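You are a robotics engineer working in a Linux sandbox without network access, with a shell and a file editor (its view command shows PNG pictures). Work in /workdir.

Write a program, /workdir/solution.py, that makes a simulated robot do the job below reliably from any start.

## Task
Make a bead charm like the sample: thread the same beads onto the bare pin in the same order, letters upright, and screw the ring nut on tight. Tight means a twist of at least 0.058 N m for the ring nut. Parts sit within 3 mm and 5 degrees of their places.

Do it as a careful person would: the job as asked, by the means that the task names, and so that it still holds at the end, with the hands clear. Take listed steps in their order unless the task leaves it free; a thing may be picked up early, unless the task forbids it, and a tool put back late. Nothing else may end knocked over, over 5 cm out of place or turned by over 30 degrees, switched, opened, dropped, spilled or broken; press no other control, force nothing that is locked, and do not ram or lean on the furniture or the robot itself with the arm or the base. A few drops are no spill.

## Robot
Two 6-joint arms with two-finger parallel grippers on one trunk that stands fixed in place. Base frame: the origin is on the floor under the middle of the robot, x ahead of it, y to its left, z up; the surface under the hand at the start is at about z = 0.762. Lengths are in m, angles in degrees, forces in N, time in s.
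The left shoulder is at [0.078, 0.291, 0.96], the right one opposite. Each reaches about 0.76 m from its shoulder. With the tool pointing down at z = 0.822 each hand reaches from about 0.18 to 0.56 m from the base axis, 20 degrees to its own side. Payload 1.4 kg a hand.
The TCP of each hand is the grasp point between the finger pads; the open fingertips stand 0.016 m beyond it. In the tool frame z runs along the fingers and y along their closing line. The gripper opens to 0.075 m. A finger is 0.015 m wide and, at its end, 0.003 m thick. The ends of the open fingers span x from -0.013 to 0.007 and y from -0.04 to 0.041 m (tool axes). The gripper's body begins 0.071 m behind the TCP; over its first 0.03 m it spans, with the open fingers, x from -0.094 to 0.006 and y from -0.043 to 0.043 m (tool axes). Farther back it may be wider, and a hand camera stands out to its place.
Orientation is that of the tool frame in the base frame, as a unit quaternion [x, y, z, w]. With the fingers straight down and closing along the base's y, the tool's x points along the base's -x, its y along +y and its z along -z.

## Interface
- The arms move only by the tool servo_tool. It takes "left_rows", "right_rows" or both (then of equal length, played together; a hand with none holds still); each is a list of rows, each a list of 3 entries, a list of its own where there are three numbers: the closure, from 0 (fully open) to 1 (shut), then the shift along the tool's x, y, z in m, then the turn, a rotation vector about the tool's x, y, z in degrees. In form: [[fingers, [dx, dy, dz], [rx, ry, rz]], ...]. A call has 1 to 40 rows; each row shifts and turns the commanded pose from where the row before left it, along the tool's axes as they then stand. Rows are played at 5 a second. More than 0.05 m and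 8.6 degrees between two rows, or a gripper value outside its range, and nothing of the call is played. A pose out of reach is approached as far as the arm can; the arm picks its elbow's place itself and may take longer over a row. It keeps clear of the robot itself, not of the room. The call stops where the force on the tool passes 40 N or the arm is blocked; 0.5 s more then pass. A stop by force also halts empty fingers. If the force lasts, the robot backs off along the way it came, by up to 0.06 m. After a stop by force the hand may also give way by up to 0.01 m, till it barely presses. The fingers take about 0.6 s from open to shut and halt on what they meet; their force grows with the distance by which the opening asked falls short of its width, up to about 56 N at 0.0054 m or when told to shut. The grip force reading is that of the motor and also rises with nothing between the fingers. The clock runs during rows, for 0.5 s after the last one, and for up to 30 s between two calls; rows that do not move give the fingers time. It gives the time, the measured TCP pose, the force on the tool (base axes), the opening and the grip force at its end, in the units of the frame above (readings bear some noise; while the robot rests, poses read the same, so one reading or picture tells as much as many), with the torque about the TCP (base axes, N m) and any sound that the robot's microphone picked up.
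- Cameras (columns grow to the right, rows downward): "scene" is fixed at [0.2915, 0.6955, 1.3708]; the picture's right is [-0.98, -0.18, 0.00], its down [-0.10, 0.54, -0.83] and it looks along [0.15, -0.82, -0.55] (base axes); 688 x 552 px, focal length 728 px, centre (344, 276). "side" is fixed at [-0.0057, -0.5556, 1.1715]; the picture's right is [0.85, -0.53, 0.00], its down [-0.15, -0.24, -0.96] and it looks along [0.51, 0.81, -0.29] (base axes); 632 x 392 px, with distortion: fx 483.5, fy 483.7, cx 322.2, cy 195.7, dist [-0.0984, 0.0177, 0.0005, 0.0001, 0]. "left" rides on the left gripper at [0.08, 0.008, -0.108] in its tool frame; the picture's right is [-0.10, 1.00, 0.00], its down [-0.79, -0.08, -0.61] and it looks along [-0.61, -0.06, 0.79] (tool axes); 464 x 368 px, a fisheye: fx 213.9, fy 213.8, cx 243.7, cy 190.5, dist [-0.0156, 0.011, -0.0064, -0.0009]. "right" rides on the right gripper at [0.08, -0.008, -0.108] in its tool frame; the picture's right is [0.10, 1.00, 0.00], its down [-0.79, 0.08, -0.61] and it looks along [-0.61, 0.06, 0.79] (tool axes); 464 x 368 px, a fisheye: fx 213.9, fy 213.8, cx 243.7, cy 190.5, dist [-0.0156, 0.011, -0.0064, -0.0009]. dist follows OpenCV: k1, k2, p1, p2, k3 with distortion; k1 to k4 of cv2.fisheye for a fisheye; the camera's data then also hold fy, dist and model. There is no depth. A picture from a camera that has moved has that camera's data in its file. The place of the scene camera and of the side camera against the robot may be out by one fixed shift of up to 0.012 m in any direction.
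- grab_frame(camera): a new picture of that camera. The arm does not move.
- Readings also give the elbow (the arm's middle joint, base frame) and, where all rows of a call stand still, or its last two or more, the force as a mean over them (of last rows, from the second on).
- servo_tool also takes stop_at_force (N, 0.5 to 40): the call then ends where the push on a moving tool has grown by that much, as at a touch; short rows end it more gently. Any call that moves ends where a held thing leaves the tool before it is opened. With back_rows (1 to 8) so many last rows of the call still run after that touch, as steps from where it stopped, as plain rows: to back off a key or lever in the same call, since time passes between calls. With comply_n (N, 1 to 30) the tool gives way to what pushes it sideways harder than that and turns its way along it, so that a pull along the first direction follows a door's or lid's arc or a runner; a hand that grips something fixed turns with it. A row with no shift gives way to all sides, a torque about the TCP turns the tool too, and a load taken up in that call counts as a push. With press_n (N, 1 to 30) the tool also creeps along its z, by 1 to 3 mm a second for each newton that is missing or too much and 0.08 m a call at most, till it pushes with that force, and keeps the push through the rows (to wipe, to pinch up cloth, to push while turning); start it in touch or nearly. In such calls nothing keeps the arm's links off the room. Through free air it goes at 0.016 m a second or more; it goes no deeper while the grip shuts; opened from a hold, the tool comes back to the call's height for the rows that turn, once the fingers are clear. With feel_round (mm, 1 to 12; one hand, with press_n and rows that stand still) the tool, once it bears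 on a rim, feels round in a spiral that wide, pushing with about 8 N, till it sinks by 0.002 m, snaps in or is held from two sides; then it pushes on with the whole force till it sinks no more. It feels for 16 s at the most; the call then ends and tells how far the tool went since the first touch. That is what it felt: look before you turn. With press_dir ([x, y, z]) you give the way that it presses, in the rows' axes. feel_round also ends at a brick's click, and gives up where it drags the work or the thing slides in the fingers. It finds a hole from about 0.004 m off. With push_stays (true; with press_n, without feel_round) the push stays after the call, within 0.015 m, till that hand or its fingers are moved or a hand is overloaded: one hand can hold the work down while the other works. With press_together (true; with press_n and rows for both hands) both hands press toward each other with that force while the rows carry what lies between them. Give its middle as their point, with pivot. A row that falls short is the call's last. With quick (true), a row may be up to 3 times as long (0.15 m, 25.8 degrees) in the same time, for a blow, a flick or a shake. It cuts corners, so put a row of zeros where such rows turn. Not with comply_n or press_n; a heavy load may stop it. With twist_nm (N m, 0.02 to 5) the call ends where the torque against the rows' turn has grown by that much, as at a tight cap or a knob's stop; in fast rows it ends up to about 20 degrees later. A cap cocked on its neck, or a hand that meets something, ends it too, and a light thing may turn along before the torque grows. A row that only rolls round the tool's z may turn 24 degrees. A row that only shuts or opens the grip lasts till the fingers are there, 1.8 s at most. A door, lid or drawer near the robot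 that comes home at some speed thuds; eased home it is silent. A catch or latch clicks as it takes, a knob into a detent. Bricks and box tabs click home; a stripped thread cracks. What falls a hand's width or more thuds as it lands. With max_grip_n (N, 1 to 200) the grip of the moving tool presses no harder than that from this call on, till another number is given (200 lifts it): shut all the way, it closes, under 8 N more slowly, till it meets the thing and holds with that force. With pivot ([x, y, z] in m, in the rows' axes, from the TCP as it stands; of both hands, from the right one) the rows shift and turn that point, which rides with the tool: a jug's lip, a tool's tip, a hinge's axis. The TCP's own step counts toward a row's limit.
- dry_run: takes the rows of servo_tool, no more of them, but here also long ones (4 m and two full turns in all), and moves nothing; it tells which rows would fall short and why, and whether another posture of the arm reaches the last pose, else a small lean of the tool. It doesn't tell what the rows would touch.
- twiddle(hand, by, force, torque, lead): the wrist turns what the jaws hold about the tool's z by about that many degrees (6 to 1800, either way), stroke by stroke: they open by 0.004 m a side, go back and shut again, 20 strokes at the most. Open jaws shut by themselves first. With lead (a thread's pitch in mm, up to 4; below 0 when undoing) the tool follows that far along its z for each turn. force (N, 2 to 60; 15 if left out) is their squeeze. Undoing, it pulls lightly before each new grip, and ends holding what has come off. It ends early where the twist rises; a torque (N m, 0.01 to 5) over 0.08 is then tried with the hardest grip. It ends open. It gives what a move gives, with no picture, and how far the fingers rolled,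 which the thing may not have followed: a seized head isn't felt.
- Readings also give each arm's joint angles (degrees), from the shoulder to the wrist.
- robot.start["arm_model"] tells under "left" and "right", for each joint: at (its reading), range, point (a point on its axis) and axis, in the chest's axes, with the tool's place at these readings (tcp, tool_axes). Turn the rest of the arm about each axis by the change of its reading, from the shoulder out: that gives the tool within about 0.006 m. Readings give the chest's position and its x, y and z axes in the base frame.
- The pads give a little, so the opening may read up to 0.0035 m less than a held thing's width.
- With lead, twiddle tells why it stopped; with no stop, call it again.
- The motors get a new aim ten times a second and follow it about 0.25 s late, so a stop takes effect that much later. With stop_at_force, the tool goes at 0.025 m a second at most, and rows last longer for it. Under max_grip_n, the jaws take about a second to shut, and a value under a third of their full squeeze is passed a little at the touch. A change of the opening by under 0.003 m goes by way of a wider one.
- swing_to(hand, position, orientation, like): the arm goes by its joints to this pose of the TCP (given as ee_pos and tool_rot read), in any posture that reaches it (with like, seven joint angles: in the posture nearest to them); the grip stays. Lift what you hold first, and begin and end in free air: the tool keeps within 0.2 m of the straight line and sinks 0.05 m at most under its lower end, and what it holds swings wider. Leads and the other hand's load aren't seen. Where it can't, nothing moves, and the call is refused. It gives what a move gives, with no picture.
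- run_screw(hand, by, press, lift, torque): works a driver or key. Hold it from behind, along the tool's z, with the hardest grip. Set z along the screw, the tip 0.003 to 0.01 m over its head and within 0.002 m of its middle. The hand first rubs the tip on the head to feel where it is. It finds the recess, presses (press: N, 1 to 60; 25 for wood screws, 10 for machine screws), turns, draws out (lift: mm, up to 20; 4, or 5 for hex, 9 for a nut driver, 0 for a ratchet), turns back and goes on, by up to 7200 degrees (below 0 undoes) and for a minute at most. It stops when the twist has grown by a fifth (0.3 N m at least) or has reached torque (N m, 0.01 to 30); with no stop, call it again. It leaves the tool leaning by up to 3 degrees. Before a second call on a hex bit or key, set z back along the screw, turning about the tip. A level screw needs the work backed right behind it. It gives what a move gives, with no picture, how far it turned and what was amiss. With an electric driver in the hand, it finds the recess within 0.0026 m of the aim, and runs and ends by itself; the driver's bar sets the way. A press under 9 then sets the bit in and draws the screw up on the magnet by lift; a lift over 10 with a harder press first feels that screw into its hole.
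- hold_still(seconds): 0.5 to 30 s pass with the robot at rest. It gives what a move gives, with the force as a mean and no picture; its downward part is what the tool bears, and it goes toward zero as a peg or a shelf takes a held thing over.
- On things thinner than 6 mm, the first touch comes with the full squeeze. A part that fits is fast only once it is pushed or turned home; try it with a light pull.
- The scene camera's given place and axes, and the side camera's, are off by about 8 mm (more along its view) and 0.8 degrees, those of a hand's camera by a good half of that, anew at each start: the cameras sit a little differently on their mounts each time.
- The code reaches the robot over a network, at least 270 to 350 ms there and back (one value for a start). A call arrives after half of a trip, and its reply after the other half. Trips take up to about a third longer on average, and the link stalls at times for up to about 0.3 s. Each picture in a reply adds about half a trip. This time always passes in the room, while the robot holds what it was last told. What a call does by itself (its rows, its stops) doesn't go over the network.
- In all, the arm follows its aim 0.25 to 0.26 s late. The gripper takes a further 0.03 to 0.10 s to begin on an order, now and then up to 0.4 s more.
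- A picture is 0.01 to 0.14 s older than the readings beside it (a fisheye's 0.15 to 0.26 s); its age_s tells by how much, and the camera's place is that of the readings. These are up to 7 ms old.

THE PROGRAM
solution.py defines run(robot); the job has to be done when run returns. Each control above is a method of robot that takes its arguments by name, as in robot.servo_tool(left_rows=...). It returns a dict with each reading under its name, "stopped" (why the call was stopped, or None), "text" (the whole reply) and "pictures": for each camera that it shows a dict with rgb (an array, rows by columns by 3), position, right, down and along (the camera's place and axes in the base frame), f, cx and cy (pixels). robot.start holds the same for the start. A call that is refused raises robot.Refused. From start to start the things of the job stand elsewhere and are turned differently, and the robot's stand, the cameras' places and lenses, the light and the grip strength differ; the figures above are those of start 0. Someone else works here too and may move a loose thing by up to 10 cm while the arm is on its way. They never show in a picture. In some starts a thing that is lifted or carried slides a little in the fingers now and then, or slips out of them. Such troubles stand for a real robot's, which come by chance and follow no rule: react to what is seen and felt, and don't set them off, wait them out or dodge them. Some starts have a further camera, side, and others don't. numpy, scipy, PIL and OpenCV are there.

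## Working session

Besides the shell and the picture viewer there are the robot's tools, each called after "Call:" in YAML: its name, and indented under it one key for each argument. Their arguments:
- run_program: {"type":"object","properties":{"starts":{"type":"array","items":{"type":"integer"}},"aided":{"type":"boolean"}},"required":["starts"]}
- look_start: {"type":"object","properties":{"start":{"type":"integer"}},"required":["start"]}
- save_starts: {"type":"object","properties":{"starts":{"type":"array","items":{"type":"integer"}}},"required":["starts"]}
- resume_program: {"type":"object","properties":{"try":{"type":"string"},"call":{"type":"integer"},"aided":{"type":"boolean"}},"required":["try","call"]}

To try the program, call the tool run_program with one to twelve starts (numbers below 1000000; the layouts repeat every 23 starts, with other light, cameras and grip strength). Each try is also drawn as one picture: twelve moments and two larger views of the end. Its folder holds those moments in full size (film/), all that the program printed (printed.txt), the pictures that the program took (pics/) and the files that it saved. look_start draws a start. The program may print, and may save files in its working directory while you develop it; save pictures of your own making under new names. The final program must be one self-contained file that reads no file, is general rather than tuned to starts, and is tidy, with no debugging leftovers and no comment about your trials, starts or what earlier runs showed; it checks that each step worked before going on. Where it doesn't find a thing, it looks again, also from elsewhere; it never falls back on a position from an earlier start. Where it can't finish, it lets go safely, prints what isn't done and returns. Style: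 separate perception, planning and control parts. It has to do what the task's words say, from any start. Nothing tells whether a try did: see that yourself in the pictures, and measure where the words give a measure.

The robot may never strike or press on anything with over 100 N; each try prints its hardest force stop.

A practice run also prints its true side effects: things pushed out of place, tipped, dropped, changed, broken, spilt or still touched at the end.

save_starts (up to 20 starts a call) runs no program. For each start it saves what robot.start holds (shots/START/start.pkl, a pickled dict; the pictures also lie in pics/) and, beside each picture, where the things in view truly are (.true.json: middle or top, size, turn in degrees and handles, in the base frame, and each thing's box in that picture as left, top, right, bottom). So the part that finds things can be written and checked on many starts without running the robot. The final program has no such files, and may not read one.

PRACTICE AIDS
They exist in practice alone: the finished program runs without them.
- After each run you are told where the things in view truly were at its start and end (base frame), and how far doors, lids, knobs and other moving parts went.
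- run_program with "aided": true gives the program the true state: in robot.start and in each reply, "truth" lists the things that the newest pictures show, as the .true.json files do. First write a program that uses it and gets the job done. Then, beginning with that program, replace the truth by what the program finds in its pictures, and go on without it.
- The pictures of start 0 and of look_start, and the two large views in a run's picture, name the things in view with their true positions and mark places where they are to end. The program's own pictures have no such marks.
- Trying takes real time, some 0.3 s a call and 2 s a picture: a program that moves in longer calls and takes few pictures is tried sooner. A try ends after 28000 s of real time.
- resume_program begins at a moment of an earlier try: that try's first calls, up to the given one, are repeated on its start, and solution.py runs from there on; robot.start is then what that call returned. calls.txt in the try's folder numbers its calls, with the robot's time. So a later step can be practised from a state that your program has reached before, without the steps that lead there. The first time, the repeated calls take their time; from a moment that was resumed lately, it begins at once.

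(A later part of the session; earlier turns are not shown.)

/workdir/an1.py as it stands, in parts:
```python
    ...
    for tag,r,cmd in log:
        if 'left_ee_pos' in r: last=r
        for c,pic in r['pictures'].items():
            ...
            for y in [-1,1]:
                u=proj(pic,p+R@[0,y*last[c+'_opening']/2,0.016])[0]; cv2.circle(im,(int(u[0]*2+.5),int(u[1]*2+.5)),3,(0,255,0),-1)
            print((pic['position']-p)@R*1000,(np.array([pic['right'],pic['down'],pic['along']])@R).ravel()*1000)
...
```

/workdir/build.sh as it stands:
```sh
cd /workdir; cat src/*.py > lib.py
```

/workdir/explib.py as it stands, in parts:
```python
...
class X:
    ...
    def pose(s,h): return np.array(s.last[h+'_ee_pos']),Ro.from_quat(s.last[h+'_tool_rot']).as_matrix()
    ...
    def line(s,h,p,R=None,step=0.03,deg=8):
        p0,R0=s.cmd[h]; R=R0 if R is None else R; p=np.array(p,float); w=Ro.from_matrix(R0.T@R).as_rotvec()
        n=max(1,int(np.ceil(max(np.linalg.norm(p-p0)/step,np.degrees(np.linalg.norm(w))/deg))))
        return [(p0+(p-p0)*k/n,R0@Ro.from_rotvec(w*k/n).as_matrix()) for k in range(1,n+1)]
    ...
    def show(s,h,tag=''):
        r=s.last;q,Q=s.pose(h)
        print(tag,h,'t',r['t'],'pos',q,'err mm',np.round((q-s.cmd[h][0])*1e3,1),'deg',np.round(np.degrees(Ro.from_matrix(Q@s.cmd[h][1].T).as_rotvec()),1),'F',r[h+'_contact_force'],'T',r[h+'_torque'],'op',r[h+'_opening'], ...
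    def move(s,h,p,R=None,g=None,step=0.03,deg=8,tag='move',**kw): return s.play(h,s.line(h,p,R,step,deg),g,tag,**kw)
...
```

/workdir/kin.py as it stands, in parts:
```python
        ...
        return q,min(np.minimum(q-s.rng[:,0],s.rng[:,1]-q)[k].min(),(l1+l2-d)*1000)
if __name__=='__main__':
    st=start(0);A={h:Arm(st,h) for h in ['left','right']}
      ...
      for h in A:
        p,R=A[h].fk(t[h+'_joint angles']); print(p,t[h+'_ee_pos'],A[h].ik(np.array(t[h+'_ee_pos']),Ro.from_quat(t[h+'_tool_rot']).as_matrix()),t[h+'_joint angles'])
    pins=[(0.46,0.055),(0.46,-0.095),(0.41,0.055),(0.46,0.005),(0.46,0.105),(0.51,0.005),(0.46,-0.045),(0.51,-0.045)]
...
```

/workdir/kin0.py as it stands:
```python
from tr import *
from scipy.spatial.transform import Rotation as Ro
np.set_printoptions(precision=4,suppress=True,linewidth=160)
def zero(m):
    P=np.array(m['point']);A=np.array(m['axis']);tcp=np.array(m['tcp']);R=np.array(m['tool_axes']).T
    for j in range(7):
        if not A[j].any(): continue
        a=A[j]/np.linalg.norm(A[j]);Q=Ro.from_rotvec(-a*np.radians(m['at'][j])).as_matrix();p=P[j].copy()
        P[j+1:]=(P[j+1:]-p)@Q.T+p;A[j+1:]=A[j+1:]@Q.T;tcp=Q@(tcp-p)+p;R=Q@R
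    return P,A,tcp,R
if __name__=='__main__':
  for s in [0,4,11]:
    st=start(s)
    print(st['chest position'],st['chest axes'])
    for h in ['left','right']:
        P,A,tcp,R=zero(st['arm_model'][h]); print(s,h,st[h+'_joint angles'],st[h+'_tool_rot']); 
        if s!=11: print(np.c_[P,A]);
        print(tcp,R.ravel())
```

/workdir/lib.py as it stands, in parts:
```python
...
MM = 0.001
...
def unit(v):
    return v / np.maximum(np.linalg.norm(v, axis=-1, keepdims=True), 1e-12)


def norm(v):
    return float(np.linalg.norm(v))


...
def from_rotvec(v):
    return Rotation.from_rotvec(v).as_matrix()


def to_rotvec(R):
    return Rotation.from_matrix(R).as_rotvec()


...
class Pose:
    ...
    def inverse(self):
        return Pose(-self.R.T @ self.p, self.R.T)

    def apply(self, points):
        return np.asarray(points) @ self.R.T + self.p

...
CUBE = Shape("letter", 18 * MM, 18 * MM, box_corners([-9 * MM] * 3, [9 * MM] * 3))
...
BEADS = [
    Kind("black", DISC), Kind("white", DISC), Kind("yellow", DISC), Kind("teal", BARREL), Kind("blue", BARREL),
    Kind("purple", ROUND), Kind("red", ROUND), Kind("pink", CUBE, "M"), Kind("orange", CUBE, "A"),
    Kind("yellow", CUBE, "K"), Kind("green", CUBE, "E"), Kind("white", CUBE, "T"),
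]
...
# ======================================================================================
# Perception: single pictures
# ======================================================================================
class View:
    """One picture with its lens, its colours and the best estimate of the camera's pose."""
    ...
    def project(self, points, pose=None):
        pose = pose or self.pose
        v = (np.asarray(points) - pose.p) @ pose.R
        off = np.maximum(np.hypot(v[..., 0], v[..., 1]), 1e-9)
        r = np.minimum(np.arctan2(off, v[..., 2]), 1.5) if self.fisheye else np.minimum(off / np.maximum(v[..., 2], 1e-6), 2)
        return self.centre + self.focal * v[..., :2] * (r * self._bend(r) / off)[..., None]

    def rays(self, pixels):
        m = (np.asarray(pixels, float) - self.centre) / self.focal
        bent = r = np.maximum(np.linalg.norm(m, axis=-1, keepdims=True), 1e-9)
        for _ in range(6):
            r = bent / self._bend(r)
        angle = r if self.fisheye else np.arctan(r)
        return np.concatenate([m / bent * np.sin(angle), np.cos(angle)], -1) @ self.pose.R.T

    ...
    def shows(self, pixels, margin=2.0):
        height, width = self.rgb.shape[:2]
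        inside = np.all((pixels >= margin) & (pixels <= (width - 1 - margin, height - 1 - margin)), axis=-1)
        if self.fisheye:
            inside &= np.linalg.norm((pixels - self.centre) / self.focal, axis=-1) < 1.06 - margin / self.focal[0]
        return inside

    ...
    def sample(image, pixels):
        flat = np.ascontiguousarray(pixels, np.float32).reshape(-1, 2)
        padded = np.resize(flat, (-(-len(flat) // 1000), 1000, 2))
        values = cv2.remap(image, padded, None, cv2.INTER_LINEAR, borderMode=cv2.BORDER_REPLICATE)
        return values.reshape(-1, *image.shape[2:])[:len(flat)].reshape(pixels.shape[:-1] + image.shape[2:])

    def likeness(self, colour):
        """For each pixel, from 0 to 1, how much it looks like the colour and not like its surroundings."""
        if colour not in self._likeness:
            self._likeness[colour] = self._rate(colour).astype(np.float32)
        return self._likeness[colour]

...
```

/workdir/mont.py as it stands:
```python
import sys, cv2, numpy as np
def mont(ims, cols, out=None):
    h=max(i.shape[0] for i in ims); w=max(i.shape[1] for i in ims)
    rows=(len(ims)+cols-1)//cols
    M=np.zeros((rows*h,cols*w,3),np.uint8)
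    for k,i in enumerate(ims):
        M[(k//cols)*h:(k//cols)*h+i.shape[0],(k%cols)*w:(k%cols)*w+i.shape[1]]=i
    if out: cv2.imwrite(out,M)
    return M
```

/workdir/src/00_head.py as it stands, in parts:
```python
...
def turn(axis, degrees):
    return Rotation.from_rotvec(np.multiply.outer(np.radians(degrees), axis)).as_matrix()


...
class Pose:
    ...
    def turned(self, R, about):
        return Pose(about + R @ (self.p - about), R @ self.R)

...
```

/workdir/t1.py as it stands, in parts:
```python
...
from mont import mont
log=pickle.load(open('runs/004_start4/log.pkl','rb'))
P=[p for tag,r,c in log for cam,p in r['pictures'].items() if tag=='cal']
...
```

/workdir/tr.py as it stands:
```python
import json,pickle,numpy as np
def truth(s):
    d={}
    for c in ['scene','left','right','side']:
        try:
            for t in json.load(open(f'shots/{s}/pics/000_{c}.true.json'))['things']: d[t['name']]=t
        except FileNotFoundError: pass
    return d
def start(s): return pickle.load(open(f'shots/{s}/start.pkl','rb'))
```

View /workdir/v/h.png

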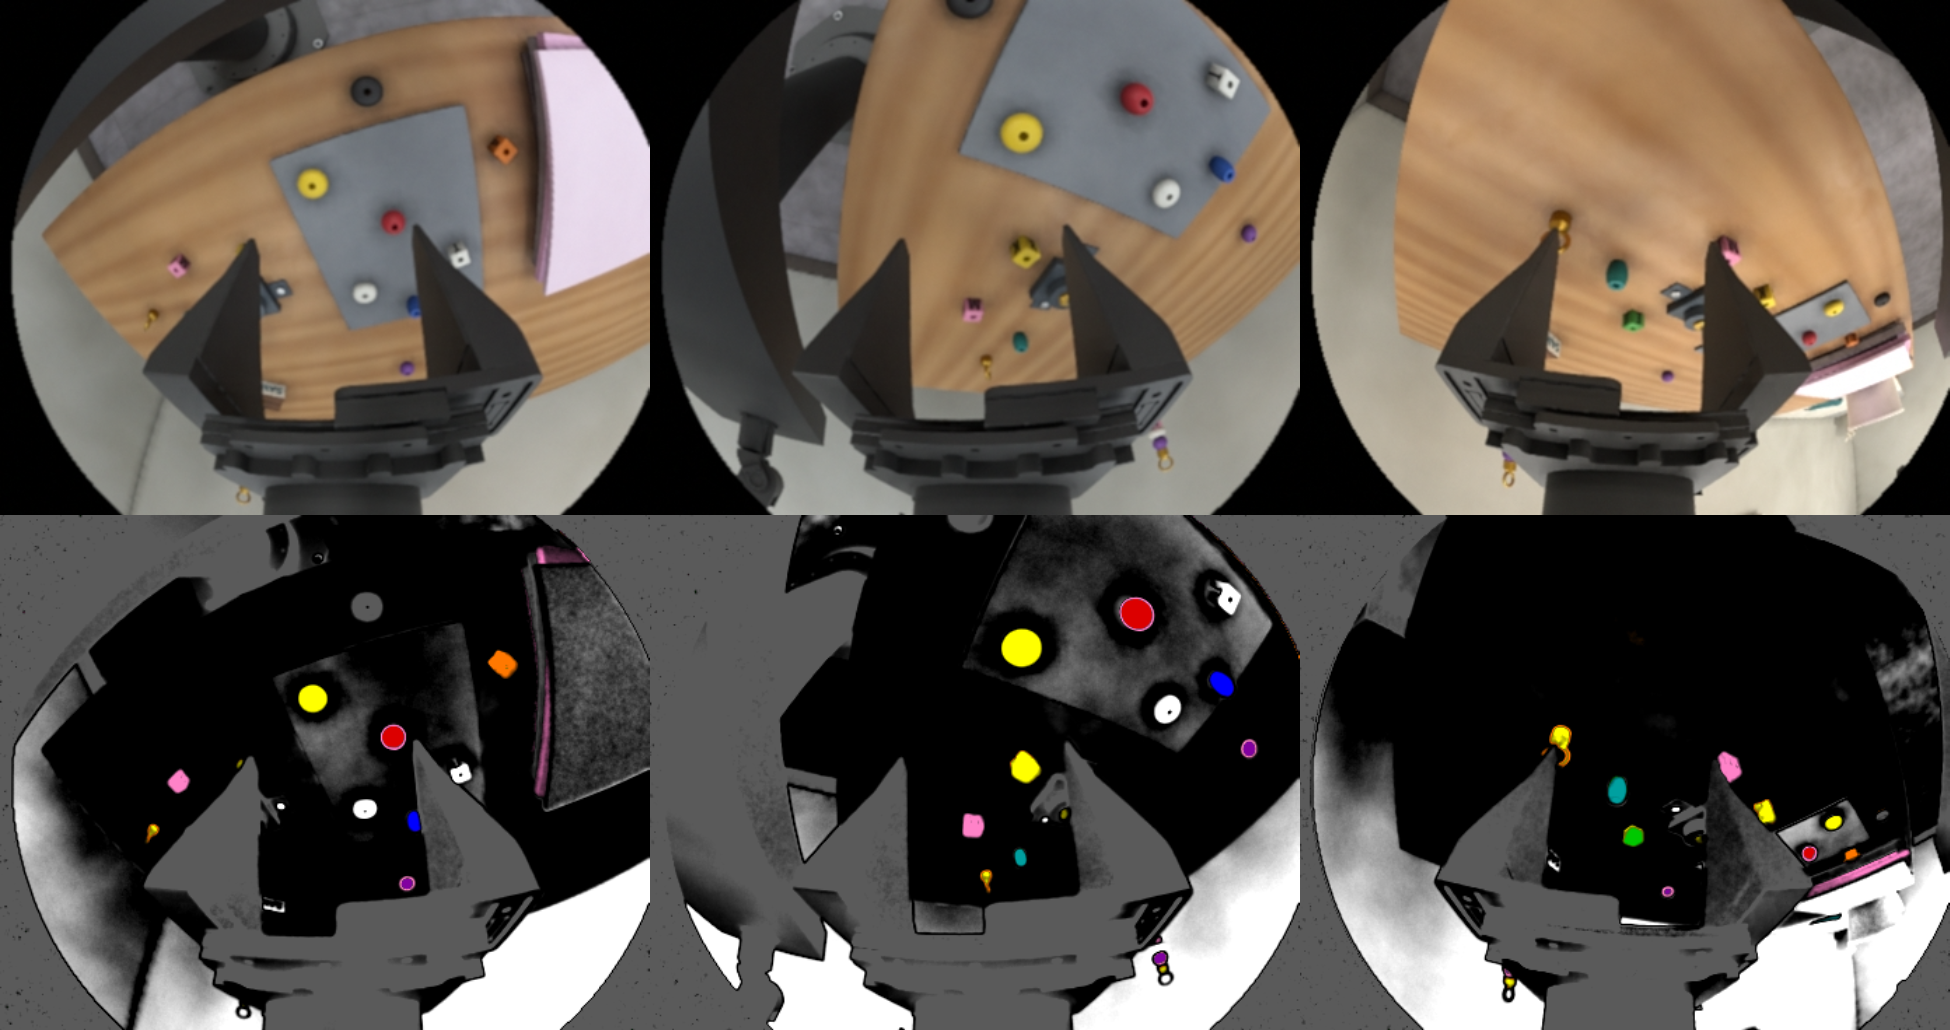

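```bash
cd /workdir; cat > an2.py <<'E'
import pickle,sys
from lib import *
from tr import start,truth
from kin import Arm
np.set_printoptions(precision=2,suppress=True,linewidth=170)
def obs(run,s):
    log=pickle.load(open(run+'/log.pkl','rb')); T=truth(s); out=[]
    K={str(k):k for k in BEADS}
    for tag,r,c in log:
        if 'left_ee_pos' in r: last=r
        for cam,p in r['pictures'].items():
            if cam not in('left','right'): continue
            v=View(p); o={}
            dark=cv2.morphologyEx((v.tones[...,2]<-0.5).astype(np.uint8),cv2.MORPH_OPEN,np.ones((3,3)))
            n,lab,st,_=cv2.connectedComponentsWithStats(dark); big=np.isin(lab,[i for i in range(1,n) if st[i,4]>2500]); big=cv2.dilate(big.astype(np.uint8),np.ones((5,5)))
            for name,k in K.items():
                if k.colour=='white' and k.shape is CUBE: continue
                X=np.array(T[name]['centre']); u=v.project(X); A=cv2.contourArea(cv2.convexHull(v.project(k.shape.hull+X).astype(np.float32)))
                L=v.likeness(k.colour); n,lab,st,ce=cv2.connectedComponentsWithStats((L>(0.7 if k.colour=='white' else .5)).astype(np.uint8))
                best=None
                for i in range(1,n):
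                    if not 0.65<st[i,4]/max(A,1)<1.5 or norm(ce[i]-u)>30 or A<60: continue
                    m=(lab==i); pts=np.argwhere(m)[:,::-1]
                    if big[m].any() or not v.shows(pts).all(): continue
                    H=cv2.fillConvexPoly(np.zeros(m.shape,np.uint8),cv2.convexHull(pts.astype(np.int32)),1); core=cv2.erode(H,np.ones((3,3))); ring=cv2.dilate(H,np.ones((3,3)))
                    W=np.where(core,1,L*ring); yy,xx=np.nonzero(ring); w=W[yy,xx]
                    d=v.rays(np.c_[xx,yy]); c_=v.project(v.pose.p+(d*w[:,None]).sum(0))
                    if best is None or norm(c_-u)<norm(best-u): best=c_
                if best is not None: o[name]=best
            out.append(dict(cam=cam,v=v,o=o,tool=Pose(np.array(last[cam+'_ee_pos']),Rotation.from_quat(last[cam+'_tool_rot']).as_matrix()),q=np.array(last[cam+'_joint angles']),F=last[cam+'_contact_force'],tag=tag))
    return out,T
if __name__=='__main__':
  for run,s in [('runs/003_start0',0),('runs/004_start4',4)]:
    O,T=obs(run,s); O=[o for o in O if len(o['o'])>=4]
    names=sorted({n for o in O for n in o['o']}); X0=np.array([T[n]['centre'] for n in names])
    def res(x):
        X=X0+x[:X0.size].reshape(-1,3)*MM; r=[x[:X0.size]/0.3]
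        for i,o in enumerate(O):
            e=x[X0.size+6*i:][:6]; P=o['tool']@Pose(e[:3]*MM,from_rotvec(np.radians(e[3:])))@o['tool'].inverse()@o['v'].given
            r.append(((o['v'].project(X[[names.index(n) for n in o['o']]],P)-np.array(list(o['o'].values())))/0.25).ravel()); r.append(e/20)
        return np.concatenate(r)
    f=least_squares(res,np.zeros(X0.size+6*len(O)),loss='soft_l1'); sd=np.sqrt(np.diag(np.linalg.inv(f.jac.T@f.jac)))
    print(run,'rms',np.sqrt(np.mean(f.fun**2))*0.25)
    for i,o in enumerate(O):
        e=f.x[X0.size+6*i:][:6]; print(o['cam'][0],len(o['o']),o['q'][[0,1,3,4,5,6]].round(),'tool',e,'world',o['tool'].R@e[:3],o['tool'].R@e[3:],'sd',sd[X0.size+6*i:][[0,2,4]])
E
python3 an2.py
```

```text
runs/003_start0 rms 0.12787680218675984
l 9 [27. 10. 84. 86. 91. 27.] tool [ -4.17 -13.41   5.69   1.35  -2.38  -0.13] world [  4.15 -13.39  -5.75] [-1.37 -2.37  0.09] sd [1.01 1.34 0.27]
l 9 [19. 10. 99. 61. 90. -1.] tool [ -5.77 -10.31   4.64  -0.01  -2.99   0.1 ] world [  2.62 -11.87  -3.65] [-0.99 -2.82 -0.12] sd [0.68 0.87 0.23]
l 8 [ 13.  20. 102.  48.  90.   2.] tool [-4.95 -9.56  3.58  0.3  -3.06  0.18] world [  3.63 -10.42  -2.63] [-0.83 -2.95 -0.23] sd [0.41 0.63 0.2 ]
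l 7 [ 16.  15. 128.   9.  90.   1.] tool [-7.   -7.58  0.04  0.1  -2.98 -0.04] world [ 4.05 -8.86  3.4 ] [-0.85 -2.85  0.01] sd [0.23 0.4  0.14]
l 8 [ 31.  11. 130.   9.  90.   1.] tool [-6.86 -9.91  1.96  0.15 -2.97  0.17] world [  1.   -12.03   1.85] [-1.52 -2.55 -0.2 ] sd [0.3  0.45 0.15]
l 7 [31. 32. 96. 52. 90.  1.] tool [-6.33 -9.92  6.9   0.22 -2.97 -0.1 ] world [  0.54 -11.76  -6.89] [-1.69 -2.45  0.07] sd [0.34 0.78 0.19]
l 8 [ 31.  -4. 117.  32.  90.   1.] tool [ -6.47 -12.22   1.44   0.09  -2.82   0.29] world [ -0.78 -13.63   2.61] [-1.34 -2.49 -0.25] sd [0.75 0.63 0.2 ]
l 5 [31. 15. 92. 37. 90.  1.] tool [ -3.09 -11.53   0.43   0.39  -3.64   0.17] world [ -3.38 -11.35   1.52] [-2.01 -3.05 -0.35] sd [2.17 0.9  0.57]
l 4 [ 28.  18.  88.  42.  72. -27.] tool [ -5.08 -11.98   3.44  -1.35  -3.41   1.3 ] world [ -7.22 -11.36   0.08] [-2.   -3.32 -0.29] sd [2.3  0.93 0.61]
l 7 [ 36.  19.  87.  44. 109.  31.] tool [ -2.97 -11.65   0.39   1.68  -2.17  -0.73] world [  2.62 -11.64   1.56] [-1.79 -2.17 -0.34] sd [0.81 0.64 0.22]
runs/004_start4 rms 0.14114634587398203
l 5 [ -5.  11. 147. -13.  82. -13.] tool [-5.    2.19  2.55  0.87 -1.38  3.83] world [5.85 1.22 0.78] [ 1.23 -1.6  -3.65] sd [0.3  0.72 0.21]
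r 4 [ 29.  15.  79.  43.  51. -34.] tool [11.81  2.76 -2.67 -1.14  2.61  6.13] world [-4.36 -8.21 -8.23] [-1.46  6.09 -2.55] sd [2.79 2.27 0.45]
l 6 [ 21.   8. 113.  59.  90.  11.] tool [-3.96  1.48  4.85  0.78 -0.35  3.08] world [ 4.11  0.79 -4.9 ] [-0.86 -0.18 -3.07] sd [0.91 0.86 0.42]
l 5 [  9.  15. 113.  33.  93.   9.] tool [-2.72  0.55  2.21  0.77 -0.19  3.65] world [ 3.3   0.55 -1.19] [ 0.49 -0.23 -3.7 ] sd [0.48 0.87 0.24]
l 4 [ 12.  22. 113.  10.  86.  -6.] tool [-3.28  4.55  3.82  0.76 -0.44  3.43] world [ 6.07  2.71 -1.35] [ 1.06 -0.84 -3.27] sd [0.4  0.65 0.27]
l 5 [ 16.   1. 143.  10.  74. -30.] tool [-5.88  2.55  4.7  -0.09 -0.98  3.64] world [ 6.77 -3.99 -1.16] [ 0.48 -2.07 -3.12] sd [0.29 0.43 0.21]
l 5 [ 21.   7. 126.  40. 102.  60.] tool [0.26 3.61 4.03 1.06 0.23 3.12] world [-1.76  3.23 -3.97] [-0.35  0.   -3.28] sd [0.42 0.56 0.22]
l 6 [ 40.   8. 125.  38.  92. -20.] tool [-5.79  2.53  6.86  0.2  -0.62  3.16] world [ 6.05 -4.19 -5.73] [-0.17 -0.41 -3.19] sd [0.54 0.78 0.33]
l 8 [ 36.   1. 104.  56.  91.  35.] tool [ 1.91 -0.06  6.21  0.53 -0.23  3.86] world [-0.16 -1.14 -6.4 ] [ 0.52 -0.88 -3.76] sd [1.07 0.69 0.28]
l 6 [ 45.  18.  84.  62. 120.  61.] tool [2.04 2.83 4.65 0.21 0.5  3.35] world [-0.12  2.95 -5.01] [ 1.42  1.03 -2.9 ] sd [1.41 0.79 0.4 ]
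l 5 [30. 13. 88. 50. 90.  0.] tool [-0.39  1.08  5.18  0.82 -0.76  3.74] world [ 3.02 -0.46 -4.34] [ 0.59 -1.2  -3.67] sd [1.57 0.75 0.42]
r 5 [34. 25. 92. 63. 91. 14.] tool [ 3.6  -6.99 -3.75  1.02  3.32  4.45] world [-1.03 -7.78  3.77] [-2.03  2.75 -4.5 ] sd [1.32 2.78 0.45]
r 6 [ 44.  20. 111.  34. 104.  42.] tool [-0.   -9.82  4.97  2.21  2.77  3.36] world [ 1.78 -9.77 -4.76] [-0.92  2.8  -3.89] sd [0.71 1.07 0.31]
r 5 [ 50.  22.  77.  61.  98. -10.] tool [15.65 -4.26  3.29 -0.4   3.39  3.78] world [ -2.69 -14.74  -7.02] [-1.45  2.74 -4.04] sd [1.72 1.49 0.47]
r 4 [ 41.  34.  62.  56.  67. -38.] tool [14.3   2.41 -3.04 -2.04  3.03  5.08] world [ -3.64 -13.15  -5.78] [-2.55  4.86 -3.  ] sd [1.62 1.59 0.39]
r 7 [45. 30. 73. 44. 90. -0.] tool [14.61 -6.45  2.24  0.08  3.57  3.93] world [ -3.08 -12.32  -9.93] [-1.1   4.   -3.31] sd [1.2  0.99 0.34]
r 4 [ 52.  33.  66.  53. 120.  44.] tool [ 5.23 -8.92  9.75  2.23  2.03  2.26] world [  2.36  -8.79 -10.92] [-0.26  2.06 -3.15] sd [2.33 1.84 0.78]
r 6 [38. 32. 61. 56. 95.  8.] tool [10.2  -5.65  4.31  0.15  3.33  3.7 ] world [-2.76 -8.06 -9.05] [-0.03  3.79 -3.22] sd [1.57 1.83 0.37]
```

```bash
cd /workdir; cat > an3.py <<'E'
from an2 import *
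import itertools
K=[0,1,3,4,5,6]
def grav(A,q):
    pts=A.fk(q,True); tcp,R=A.fk(q); 
    Rr=np.eye(3);ax=[]
    for j in range(7):
        ax.append(Rr@A.A[j])
        if j!=2: Rr=Rr@turn(A.A[j],q[j])
    ms=[(1,1.4,(pts[1]+pts[3])/2),(3,1.0,(pts[3]+pts[4])/2),(4,0.45,(pts[4]+pts[6])/2),(5,0.35,pts[6]),(6,0.6,tcp+R@[-0.044,0,-0.1])]
    return np.array([sum(np.cross(c-pts[j],[0,0,-9.81*m])@ax[j] for jj,m,c in ms if jj>=j) for j in K]),np.array(ax)[K],pts[K]
for run,s in [('runs/003_start0',0),('runs/004_start4',4)]:
  OO,T=obs(run,s); st=start(s)
  for cam in ['left','right']:
    O=[o for o in OO if o['cam']==cam and len(o['o'])>=2]
    if len(O)<5: continue
    A=Arm(st,cam)
    for o in O: o['g'],o['ax'],o['pts']=grav(A,o['q'])
    names=sorted({n for o in O for n in o['o']}); X0=np.array([T[n]['centre'] for n in names])
    for use in [(0,0,0),(1,0,0),(1,1,0),(1,1,1)]:
        def pose(o,m,e):
            dq=use[0]*m[6:12]+use[1]*m[12:18]*o['g']+use[2]*e*0.1
            P=o['v'].given
            D=o['tool']@Pose(m[:3]*MM,from_rotvec(np.radians(m[3:6])))@o['tool'].inverse(); P=D@P
            for j in range(5,-1,-1): P=P.turned(turn(o['ax'][j],dq[j]),o['pts'][j])
            return P
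        def res(x):
            X=X0+x[:X0.size].reshape(-1,3)*MM; m=x[X0.size:][:18]; r=[x[:X0.size]/0.3,m/([20]*3+[5]*3+[3]*6+[1]*6)]
            for i,o in enumerate(O):
                e=x[X0.size+18+6*i:][:6] if use[2] else np.zeros(6)
                r.append(((o['v'].project(X[[names.index(n) for n in o['o']]],pose(o,m,e))-np.array(list(o['o'].values())))/0.25).ravel()); r.append(e)
            return np.concatenate(r)
        f=least_squares(res,np.zeros(X0.size+18+6*len(O)*use[2]),loss='soft_l1'); m=f.x[X0.size:][:18]
        n=sum(len(o['o']) for o in O)*2
        print(run,cam,use,'px rms %.2f'%(np.sqrt(np.sum(f.fun**2)/n)*.25),'tool',m[:6],'off',m[6:12],'flex',m[12:])
        if use[2]: print(np.std(f.x[X0.size+18:].reshape(-1,6),axis=0)*.1)
print(O[3]['g'])
E
python3 an3.py
```

```text
runs/003_start0 left (0, 0, 0) px rms 2.02 tool [-9.13 -8.08  4.85  1.06 -1.69  0.03] off [0. 0. 0. 0. 0. 0.] flex [0. 0. 0. 0. 0. 0.]
runs/003_start0 left (1, 0, 0) px rms 0.80 tool [-1.4  -5.92  4.03 -0.12 -0.24  0.02] off [ 0.03 -0.75  1.   -2.53 -0.86  0.06] flex [0. 0. 0. 0. 0. 0.]
runs/003_start0 left (1, 1, 0) px rms 0.51 tool [-3.09 -3.98  9.47 -0.06  0.27  0.7 ] off [ 0.28 -4.32  2.79 -3.7  -0.73  0.91] flex [0.   0.2  0.05 0.57 1.1  0.  ]
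runs/003_start0 left (1, 1, 1) px rms 0.23 tool [-1.04 -5.31  6.49 -0.53  0.16 -0.11] off [ 0.23 -3.44  2.55 -3.57 -0.88 -0.03] flex [-0.    0.19 -0.05  0.69 -0.32  0.  ]
[0.11 0.08 0.04 0.05 0.04 0.05]
runs/004_start4 left (0, 0, 0) px rms 1.60 tool [-3.61  7.1   3.27  1.44  0.41  3.41] off [0. 0. 0. 0. 0. 0.] flex [0. 0. 0. 0. 0. 0.]
runs/004_start4 left (1, 0, 0) px rms 0.69 tool [-2.71  2.12  1.78  0.08 -0.01 -2.03] off [-0.33  0.46 -0.17 -0.23 -1.52 -5.71] flex [0. 0. 0. 0. 0. 0.]
runs/004_start4 left (1, 1, 0) px rms 0.66 tool [-2.98  4.65  2.72 -0.01  0.36  1.04] off [-0.35 -0.2   0.32 -0.73 -1.62 -2.54] flex [-0.    0.07 -0.04  0.29 -1.18 -0.  ]
runs/004_start4 left (1, 1, 1) px rms 0.26 tool [-3.31  5.81  3.53 -0.29  0.12  2.39] off [ 0.   -0.44 -0.09 -1.2  -1.32 -1.07] flex [ 0.    0.03  0.18  0.3  -0.51 -0.  ]
[0.11 0.08 0.03 0.03 0.07 0.05]
runs/004_start4 right (0, 0, 0) px rms 5.45 tool [ 7.13  1.34  6.23 -0.9   1.88  4.19] off [0. 0. 0. 0. 0. 0.] flex [0. 0. 0. 0. 0. 0.]
runs/004_start4 right (1, 0, 0) px rms 3.41 tool [-0.72  5.05 -2.32  0.03  0.32  2.27] off [-1.64  1.2  -0.43  3.02 -0.63  1.63] flex [0. 0. 0. 0. 0. 0.]
runs/004_start4 right (1, 1, 0) px rms 3.43 tool [ 0.02  5.58 -3.51  0.35  0.66  2.11] off [-1.7   1.55 -0.78  2.19 -0.82  1.76] flex [ 0.   -0.02  0.11  0.17 -1.71 -0.01]
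runs/004_start4 right (1, 1, 1) px rms 3.07 tool [ 0.33  5.26 -0.41 -0.56 -0.01  2.22] off [-1.24  1.5  -2.8   2.97  0.25  0.87] flex [ 0.   -0.04  0.39  0.05 -1.09  0.  ]
[0.17 0.13 0.09 0.08 0.12 0.32]
[0.   7.59 5.53 0.89 0.24 0.  ]
```

```bash
cd /workdir; cat > an4.py <<'E'
from lib import *
from tr import *
from mont import mont
ims=[]
for s,h in [(0,'left'),(7,'left'),(8,'right'),(23,'left')]:
    st=start(s); v=View(st['pictures']['scene']); T=Pose(np.array(st[h+'_ee_pos']),Rotation.from_quat(st[h+'_tool_rot']).as_matrix())
    y=np.sign(T.inverse().apply(v.pose.p)[1])*0.039
    xs=np.arange(-0.125,0.105,0.00025); zs=np.arange(-0.2,0.04,0.00025); X,Z=np.meshgrid(xs,zs)
    im=View.sample(v.rgb,v.project(T.apply(np.dstack([X,np.full_like(X,y),Z]))))
    im=(255*(im/255)**0.6).astype(np.uint8)[...,::-1].copy()
    for a in np.arange(-0.12,0.11,0.02): cv2.line(im,(int((a+.125)*4000),0),(int((a+.125)*4000),1000),(0,255,0) if abs(a)<1e-6 else (255,120,0),1)
    for a in np.arange(-0.2,0.04,0.02): cv2.line(im,(0,int((a+.2)*4000)),(1000,int((a+.2)*4000)),(0,255,0) if abs(a)<1e-6 else (255,120,0),1)
    ims.append(im)
mont(ims[1:3],2,'v/h.png')
E
python3 an4.py
```

```text
(no output)
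```

View /workdir/v/h.png

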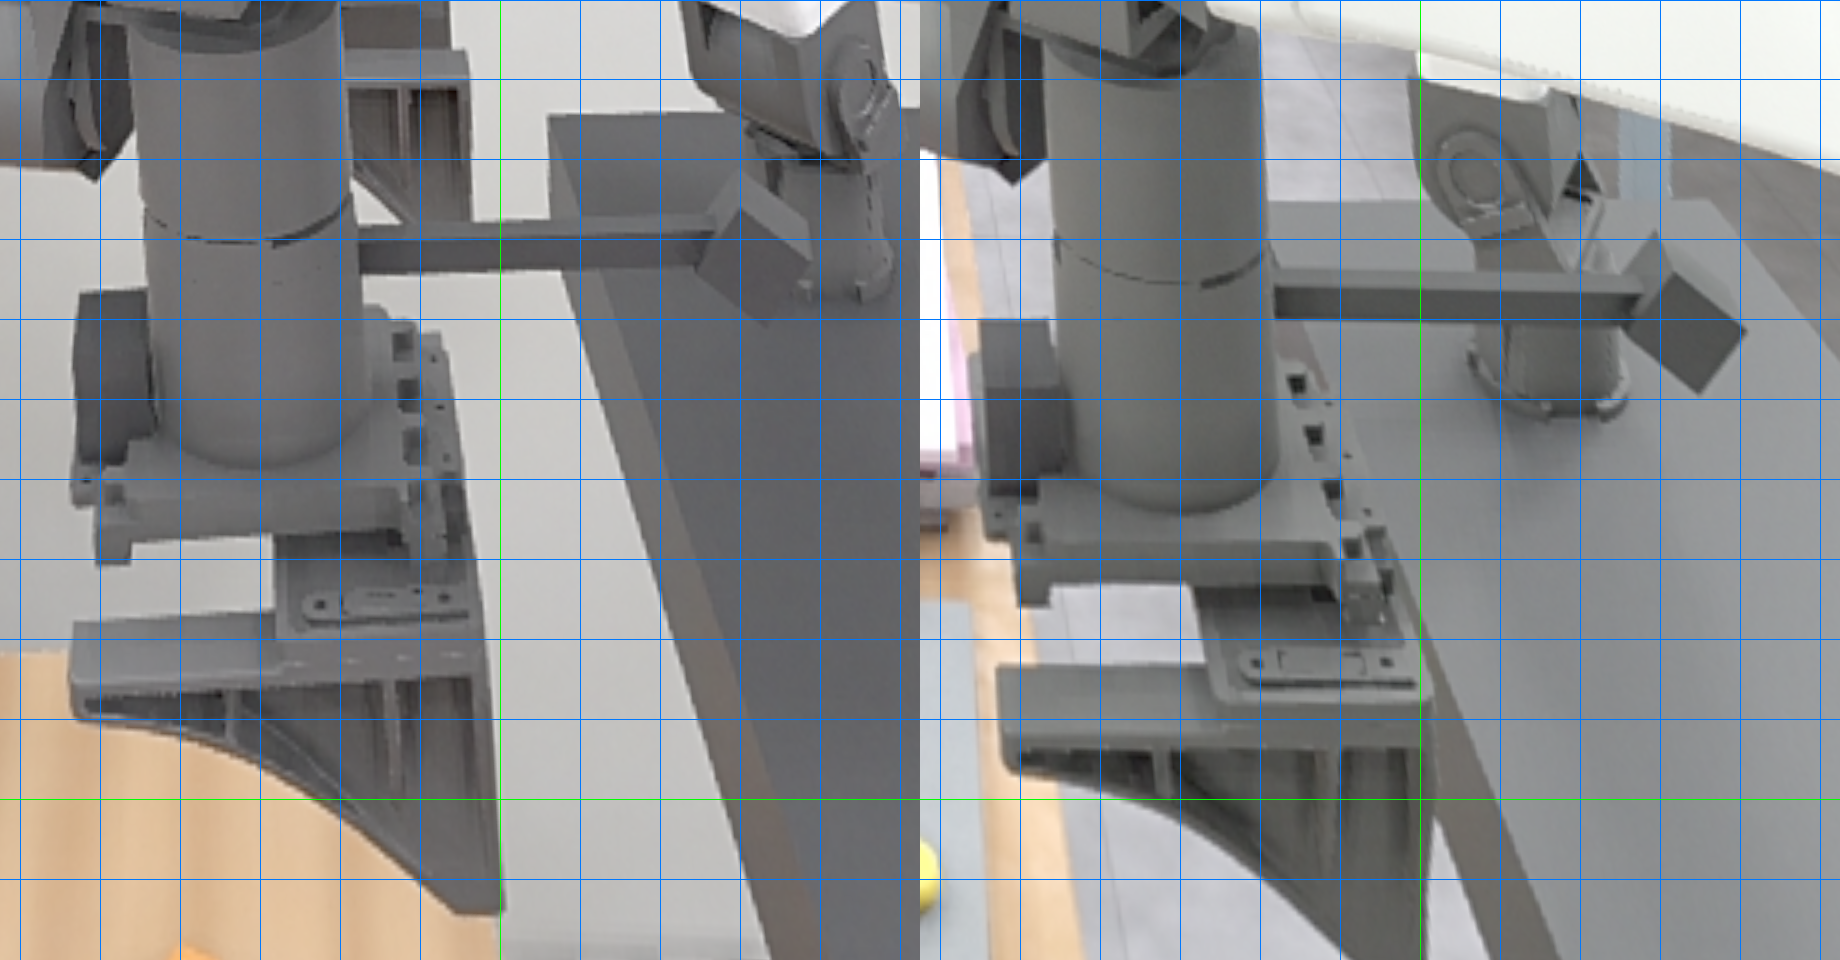

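```bash
cd /workdir; cat > an5.py <<'E'
from lib import *
from tr import *
from mont import mont
np.set_printoptions(precision=2,suppress=True,linewidth=170)
out=[]
for h in ['left','right']:
    acc=0; rel=[]
    for s in range(40):
        st=start(s); v=View(st['pictures'][h]); T=Pose(np.array(st[h+'_ee_pos']),Rotation.from_quat(st[h+'_tool_rot']).as_matrix())
        M=T.inverse()@v.given; rel.append(np.r_[M.p*1000,np.degrees(to_rotvec(M.R)),v.focal,v.centre])
        ys=np.arange(-0.08,0.08,0.0002); zs=np.arange(0.03,-0.07,-0.0002); Y,Z=np.meshgrid(ys,zs)
        im=View.sample(v.rgb,v.project(T.apply(np.dstack([np.full_like(Y,0.006),Y,Z]))))
        acc=acc+im/40
        if s in (0,1): one=im
        if s==0: out.append(im)
    out.append(acc); print(h,np.mean(rel,0),np.std(rel,0))
ims=[]
for im in out:
    im=(255*(im/255)**0.6).astype(np.uint8)[...,::-1].copy()
    for a in np.arange(-0.08,0.08,0.01): cv2.line(im,(int((a+.08)*5000+.5),0),(int((a+.08)*5000+.5),1000),(0,255,0) if abs(a)<1e-6 else (255,120,0),1)
    for a in np.arange(-0.07,0.03,0.01): cv2.line(im,(0,int((.03-a)*5000+.5)),(1000,int((.03-a)*5000+.5)),(0,255,0) if abs(a)<1e-6 else (255,120,0),1)
    ims.append(im)
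mont(ims,2,'v/h.png')
E
python3 an5.py
```

```text
left [  79.72    8.01 -107.83  -28.45  -31.38   91.75  213.9   213.8   243.2   190.  ] [1.13 0.84 0.34 0.07 0.08 0.06 0.   0.   0.   0.  ]
right [  79.82   -7.82 -107.13  -30.57  -27.73   81.12  213.9   213.8   243.2   190.  ] [0.25 0.26 0.2  0.07 0.08 0.06 0.   0.   0.   0.  ]
```

View /workdir/v/h.png

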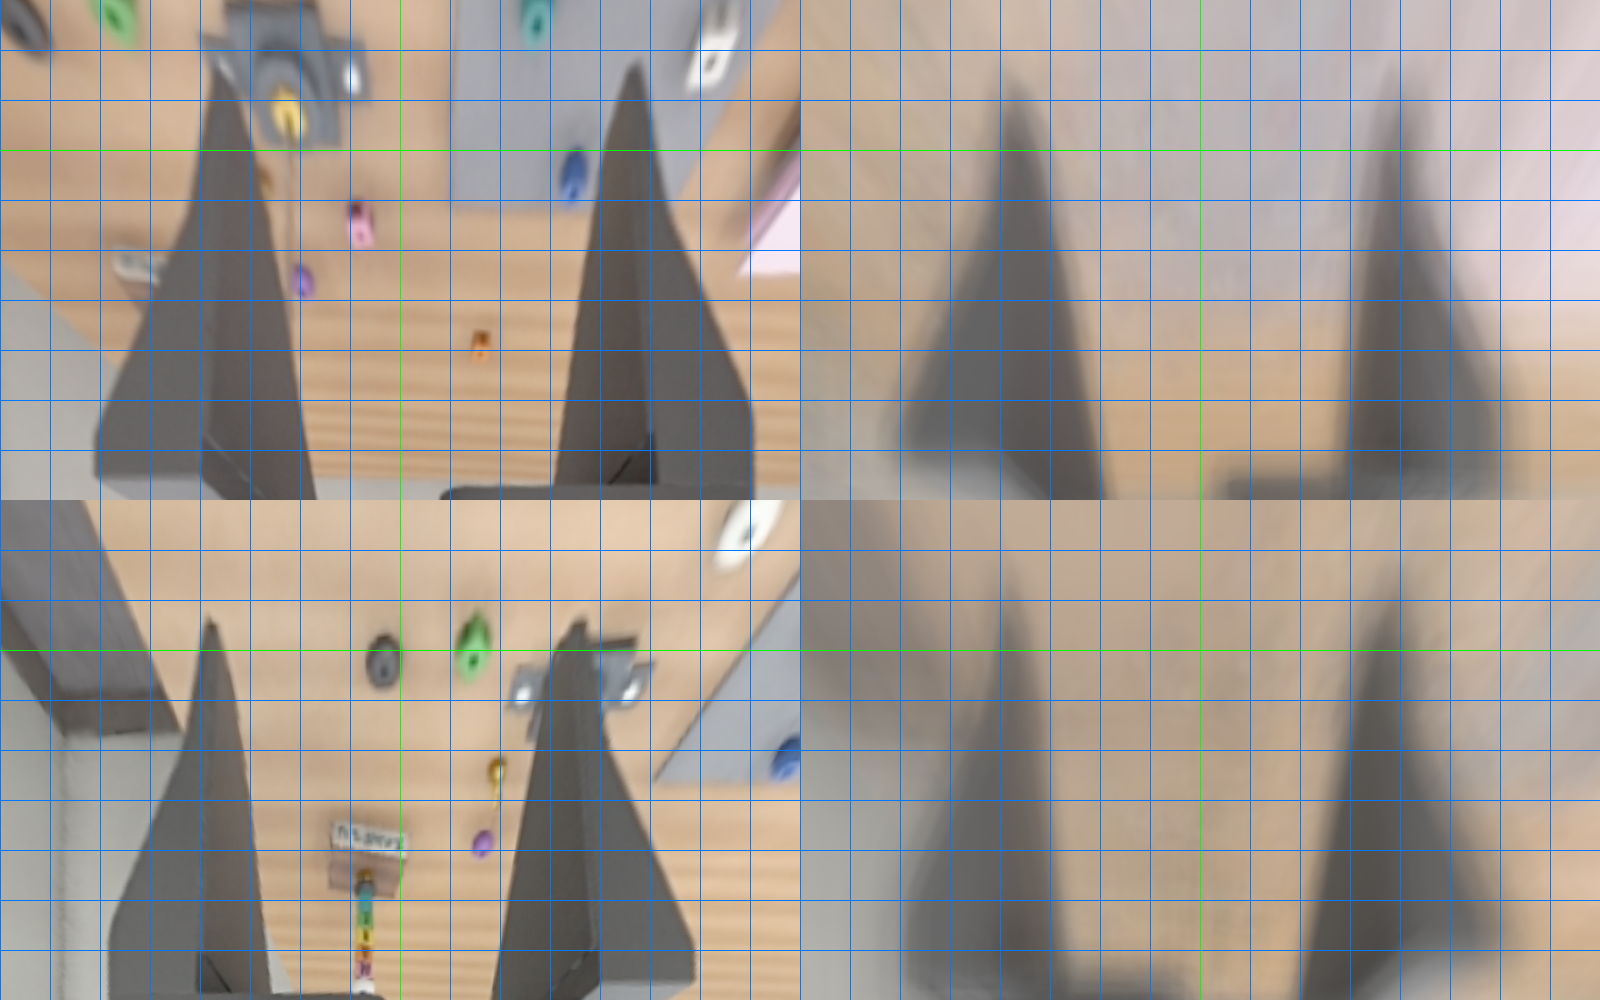

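```bash
cd /workdir; cat >> src/20_view.py <<'E'
def find_edges(view, inside, pixels, normals, reach, by_chroma=True):
    """Search along each outward normal for where the rating `inside` ends.

    Returns the edges' distances from the pixels and how clear each one is, from 0 to 1.
    """
    steps = np.arange(-reach - 2.5, reach + 2.6, 0.5)
    spots = pixels[:, None] + steps[None, :, None] * normals[:, None]

    def sides(profile):
        sums = np.cumsum(profile, axis=1)
        means = (sums[:, 3:] - sums[:, :-3]) / 3
        return means[:, :-6], means[:, 6:]

    def padded(profile):
        return np.concatenate([profile[:, :1], profile], axis=1)[:, 1:]

    rated_in, rated_out = sides(padded(View.sample(inside, spots)))
    colour_in, colour_out = sides(padded(np.log(View.sample(view.rgb, spots) + 8)))
    contrast = np.linalg.norm(colour_in - colour_out, axis=-1)
    middles = steps[5:5 + contrast.shape[1]]
    clarity = rated_in * (1 - 0.85 * rated_out) * contrast / (contrast + 0.15)
    best = np.argmax(clarity * (1 - 0.3 * (middles / reach) ** 2), axis=1)
    rough = middles[best]

    for _ in range(2):
        fine = rough[:, None] + np.arange(-2, 2.1, 0.5)
        colours = View.sample(view.rgb, pixels[:, None] + fine[..., None] * normals[:, None])
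        outer = colours[:, -2:].mean(1)
        across = colours[:, :2].mean(1) - outer
        if by_chroma:
            across -= 0.85 * unit(outer) * np.sum(across * unit(outer), axis=1, keepdims=True)
        slope = np.maximum(-np.diff(np.einsum("nmc,nc->nm", colours, across), axis=1), 0) ** 2 + 1e-9
        rough = (slope * (fine[:, 1:] - 0.25)).sum(1) / slope.sum(1)
    return rough, clarity[np.arange(len(best)), best] * view.shows(pixels + rough[:, None] * normals, 3)


E
sh build.sh; cat > an6.py <<'E'
from lib import *
from tr import *
import pickle
from mont import mont
np.set_printoptions(precision=2,suppress=True,linewidth=170)
NOM={}
D=[]
for h in ['left','right']:
    Rs=[]
    for s in range(40):
        st=start(s); v=View(st['pictures'][h]); T=Pose(np.array(st[h+'_ee_pos']),Rotation.from_quat(st[h+'_tool_rot']).as_matrix())
        M=T.inverse()@v.given; Rs.append(M.R); D.append([h,s,v,st[h+'_opening']])
    NOM[h]=Pose(np.array([.08,.008 if h=='left' else -.008,-.108]),Rotation.from_matrix(Rs).mean().as_matrix())
for run,s in [('runs/003_start0',0),('runs/004_start4',4)]:
    for tag,r,c in pickle.load(open(run+'/log.pkl','rb')):
        if 'left_ee_pos' in r: last=r
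        if 'left' in r['pictures'] and last['left_opening']<0.05: D.append(['left',s,View(r['pictures']['left']),last['left_opening']])
zs=np.array([16,8,0,-8,-16,-24,-32,-40,-50.])
m0=np.r_[[-6,-14,-24,-34,-45,-60,-80,-94,-94],[3,4,5.5,7,10,13,16,19,22],16,1.5]
def model(m,op):
    # returns points, and tangents
    zi=np.linspace(m[18]-1,-26,16); zo=np.linspace(m[18]-2,-48,16); P=[];Q=[]
    for sg in (1,-1):
        fi=lambda z: np.c_[np.interp(-z,-zs,m[:9]),np.full(len(z),sg*op*500),z]
        fo=lambda z: np.c_[np.full(len(z),6),sg*(op*500+np.interp(-z,-zs,m[9:18])),z]
        P+=[fi(zi),fo(zo),np.array([[6,sg*(op*500+m[19]),m[18]]]*3)]; Q+=[fi(zi)-[0,sg,0],fo(zo)+[0,sg,0],P[-1]+[0,0,1]]
        P[-1]=P[-1]; 
    T=[]
    for sg in (1,-1):
        fi=lambda z: np.c_[np.interp(-z,-zs,m[:9]),np.full(len(z),sg*op*500),z]
        fo=lambda z: np.c_[np.full(len(z),6),sg*(op*500+np.interp(-z,-zs,m[9:18])),z]
        T+=[fi(zi-1),fo(zo-1),np.array([[6,sg*(op*500+m[19])+1,m[18]]]*3)]
    return np.vstack(P)*MM,np.vstack(Q)*MM,np.vstack(T)*MM
def cam(h,e): return Pose(NOM[h].p+e[:3]*MM,from_rotvec(np.radians(e[3:]))@NOM[h].R)
keys=sorted({(d[0],d[1]) for d in D}); E=np.zeros((len(keys),6)); m=m0.copy()
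for d in D: d.append(np.clip((-0.3-d[2].tones[...,2])/0.3+0.5,0,1).astype(np.float32))
for it in range(9):
    obs=[]
    for h,s,v,op,ins in D:
        c=cam(h,E[keys.index((h,s))]); P,Q,T=[v.project(x,c) for x in model(m,op)]
        t=unit(T-P); n=np.c_[t[:,1],-t[:,0]]; n*=np.sign(((Q-P)*n).sum(1))[:,None]
        off,w=find_edges(v,ins,P,n,[14,10,6,4,3,3,2,2,2][it],False); obs.append((P+off[:,None]*n,n,w*(w>0.4)))
    def r1(i,m,e):
        h,s,v,op,_=D[i]; X,n,w=obs[i]; return ((v.project(model(m,op)[0],cam(h,e))-X)*n).sum(1)*w
    N=len(m)+E.size; H=np.zeros((N,N)); g=np.zeros(N); allr=[]
    for i,d in enumerate(D):
        k=keys.index((d[0],d[1])); r=r1(i,m,E[k]); sg=max(0.3,3*0.6**it); W=1/(1+(r/sg/1.5)**2)/sg**2; allr.append(r[obs[i][2]>0])
        J=np.array([(r1(i,m+1e-2*a,E[k])-r)/1e-2 for a in np.eye(len(m))]+[(r1(i,m,E[k]+1e-2*a)-r)/1e-2 for a in np.eye(6)]).T
        idx=np.r_[np.arange(len(m)),len(m)+6*k+np.arange(6)]; H[np.ix_(idx,idx)]+=J.T@(J*W[:,None]); g[idx]+=J.T@(W*r)
    pr=np.r_[np.full(len(m),1/4**2),np.tile([1/9]*3+[1/0.3**2]*3,len(keys))]; H+=np.diag(pr); g+=pr*np.r_[m-m0,E.ravel()]
    dx=-np.linalg.solve(H,g); m+=dx[:len(m)]; E+=dx[len(m):].reshape(-1,6)
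    print(it,np.median(np.abs(np.concatenate(allr))),m)
print(E.mean(0),E.std(0),np.abs(E).max(0)); print(E[keys.index(('left',0))],E[keys.index(('left',4))],E[keys.index(('right',4))]); print(E[:8])
print(NOM['left'].R,NOM['right'].R)
ims=[]
for i in [0,41,80,81]:
    h,s,v,op,_=D[i]; im=cv2.resize(v.rgb[140:290,140:340,::-1].astype(np.uint8),None,fx=4,fy=4,interpolation=cv2.INTER_CUBIC)
    for u in v.project(model(m,op)[0],cam(h,E[keys.index((h,s))])): cv2.circle(im,(int((u[0]-140+.5)*4),int((u[1]-140+.5)*4)),2,(0,255,0),-1)
    ims.append(im)
mont(ims,2,'v/h.png')
E
python3 an6.py
```

```text
0 3.501492071953722 [ -6.58 -14.05 -18.65 -22.48 -24.26 -24.6  -74.67 -94.   -94.     2.34   3.77   5.45   6.61   8.95  12.25  15.45  18.8   22.6   13.21   1.48]
1 0.6582172468925508 [ -5.34 -12.89 -18.98 -23.99 -27.43 -32.63 -68.63 -94.   -94.     1.9    3.27   4.88   5.97   8.24  11.67  14.96  18.39  22.34  13.4    1.5 ]
2 0.22322750669075908 [ -6.54 -13.36 -19.87 -24.68 -29.58 -35.88 -54.2  -94.   -94.     1.78   3.34   4.74   6.07   8.39  11.89  15.19  18.56  22.6   14.43   1.53]
3 0.13837303533223674 [ -6.4  -13.45 -19.99 -24.9  -30.17 -34.99 -40.86 -94.   -94.     1.89   3.36   4.79   6.08   8.49  12.01  15.31  18.68  22.69  14.73   1.54]
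4 0.11236778232824508 [ -5.8  -12.92 -19.57 -24.58 -29.74 -34.77 -40.8  -94.   -94.     1.79   3.23   4.69   5.96   8.28  11.75  15.07  18.45  22.45  14.16   1.46]
5 0.09916367886556351 [ -5.54 -12.67 -19.38 -24.44 -29.58 -34.66 -40.62 -94.   -94.     1.72   3.16   4.6    5.9    8.14  11.6   14.92  18.3   22.34  13.87   1.42]
6 0.09097530092837612 [ -4.67 -11.76 -18.74 -23.83 -28.94 -34.01 -39.65 -94.   -94.     1.43   2.86   4.34   5.55   7.56  11.03  14.35  17.74  21.81  12.56   1.43]
7 0.09172066171503268 [ -4.48 -11.38 -18.48 -23.64 -28.71 -33.81 -39.47 -94.   -94.     1.3    2.7    4.19   5.46   7.27  10.76  14.07  17.45  21.59  11.96   1.39]
8 0.08672897236621384 [ -4.36 -11.19 -18.31 -23.54 -28.58 -33.69 -39.41 -94.   -94.     1.21   2.62   4.08   5.41   7.11  10.6   13.91  17.28  21.44  11.61   1.38]
[-1.2   0.13 -0.65 -0.07  0.    0.03] [3.56 2.74 4.33 0.24 0.24 0.18] [11.69  8.95  9.22  0.61  0.7   0.49]
[-5.45 -5.29  4.85  0.02  0.15  0.18] [-6.35  2.21  2.91 -0.3   0.48 -0.15] [-0.52  3.84 -1.39  0.2   0.18 -0.24]
[[-5.45 -5.29  4.85  0.02  0.15  0.18]
 [ 2.17  1.24 -1.75 -0.11 -0.13  0.33]
 [-8.83 -3.53  9.22  0.12  0.06 -0.22]
 [-3.18 -2.68  1.07  0.06 -0.19  0.  ]
 [-6.35  2.21  2.91 -0.3   0.48 -0.15]
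 [-2.63 -1.16  6.04  0.11  0.2   0.16]
 [-0.11 -2.57 -7.14  0.38 -0.02 -0.05]
 [ 0.07 -3.81 -2.95 -0.33  0.13  0.34]]
[[-0.1  -0.79 -0.61]
 [ 1.   -0.08 -0.06]
 [ 0.   -0.61  0.79]] [[ 0.1  -0.79 -0.61]
 [ 1.    0.08  0.06]
 [-0.   -0.61  0.79]]
```

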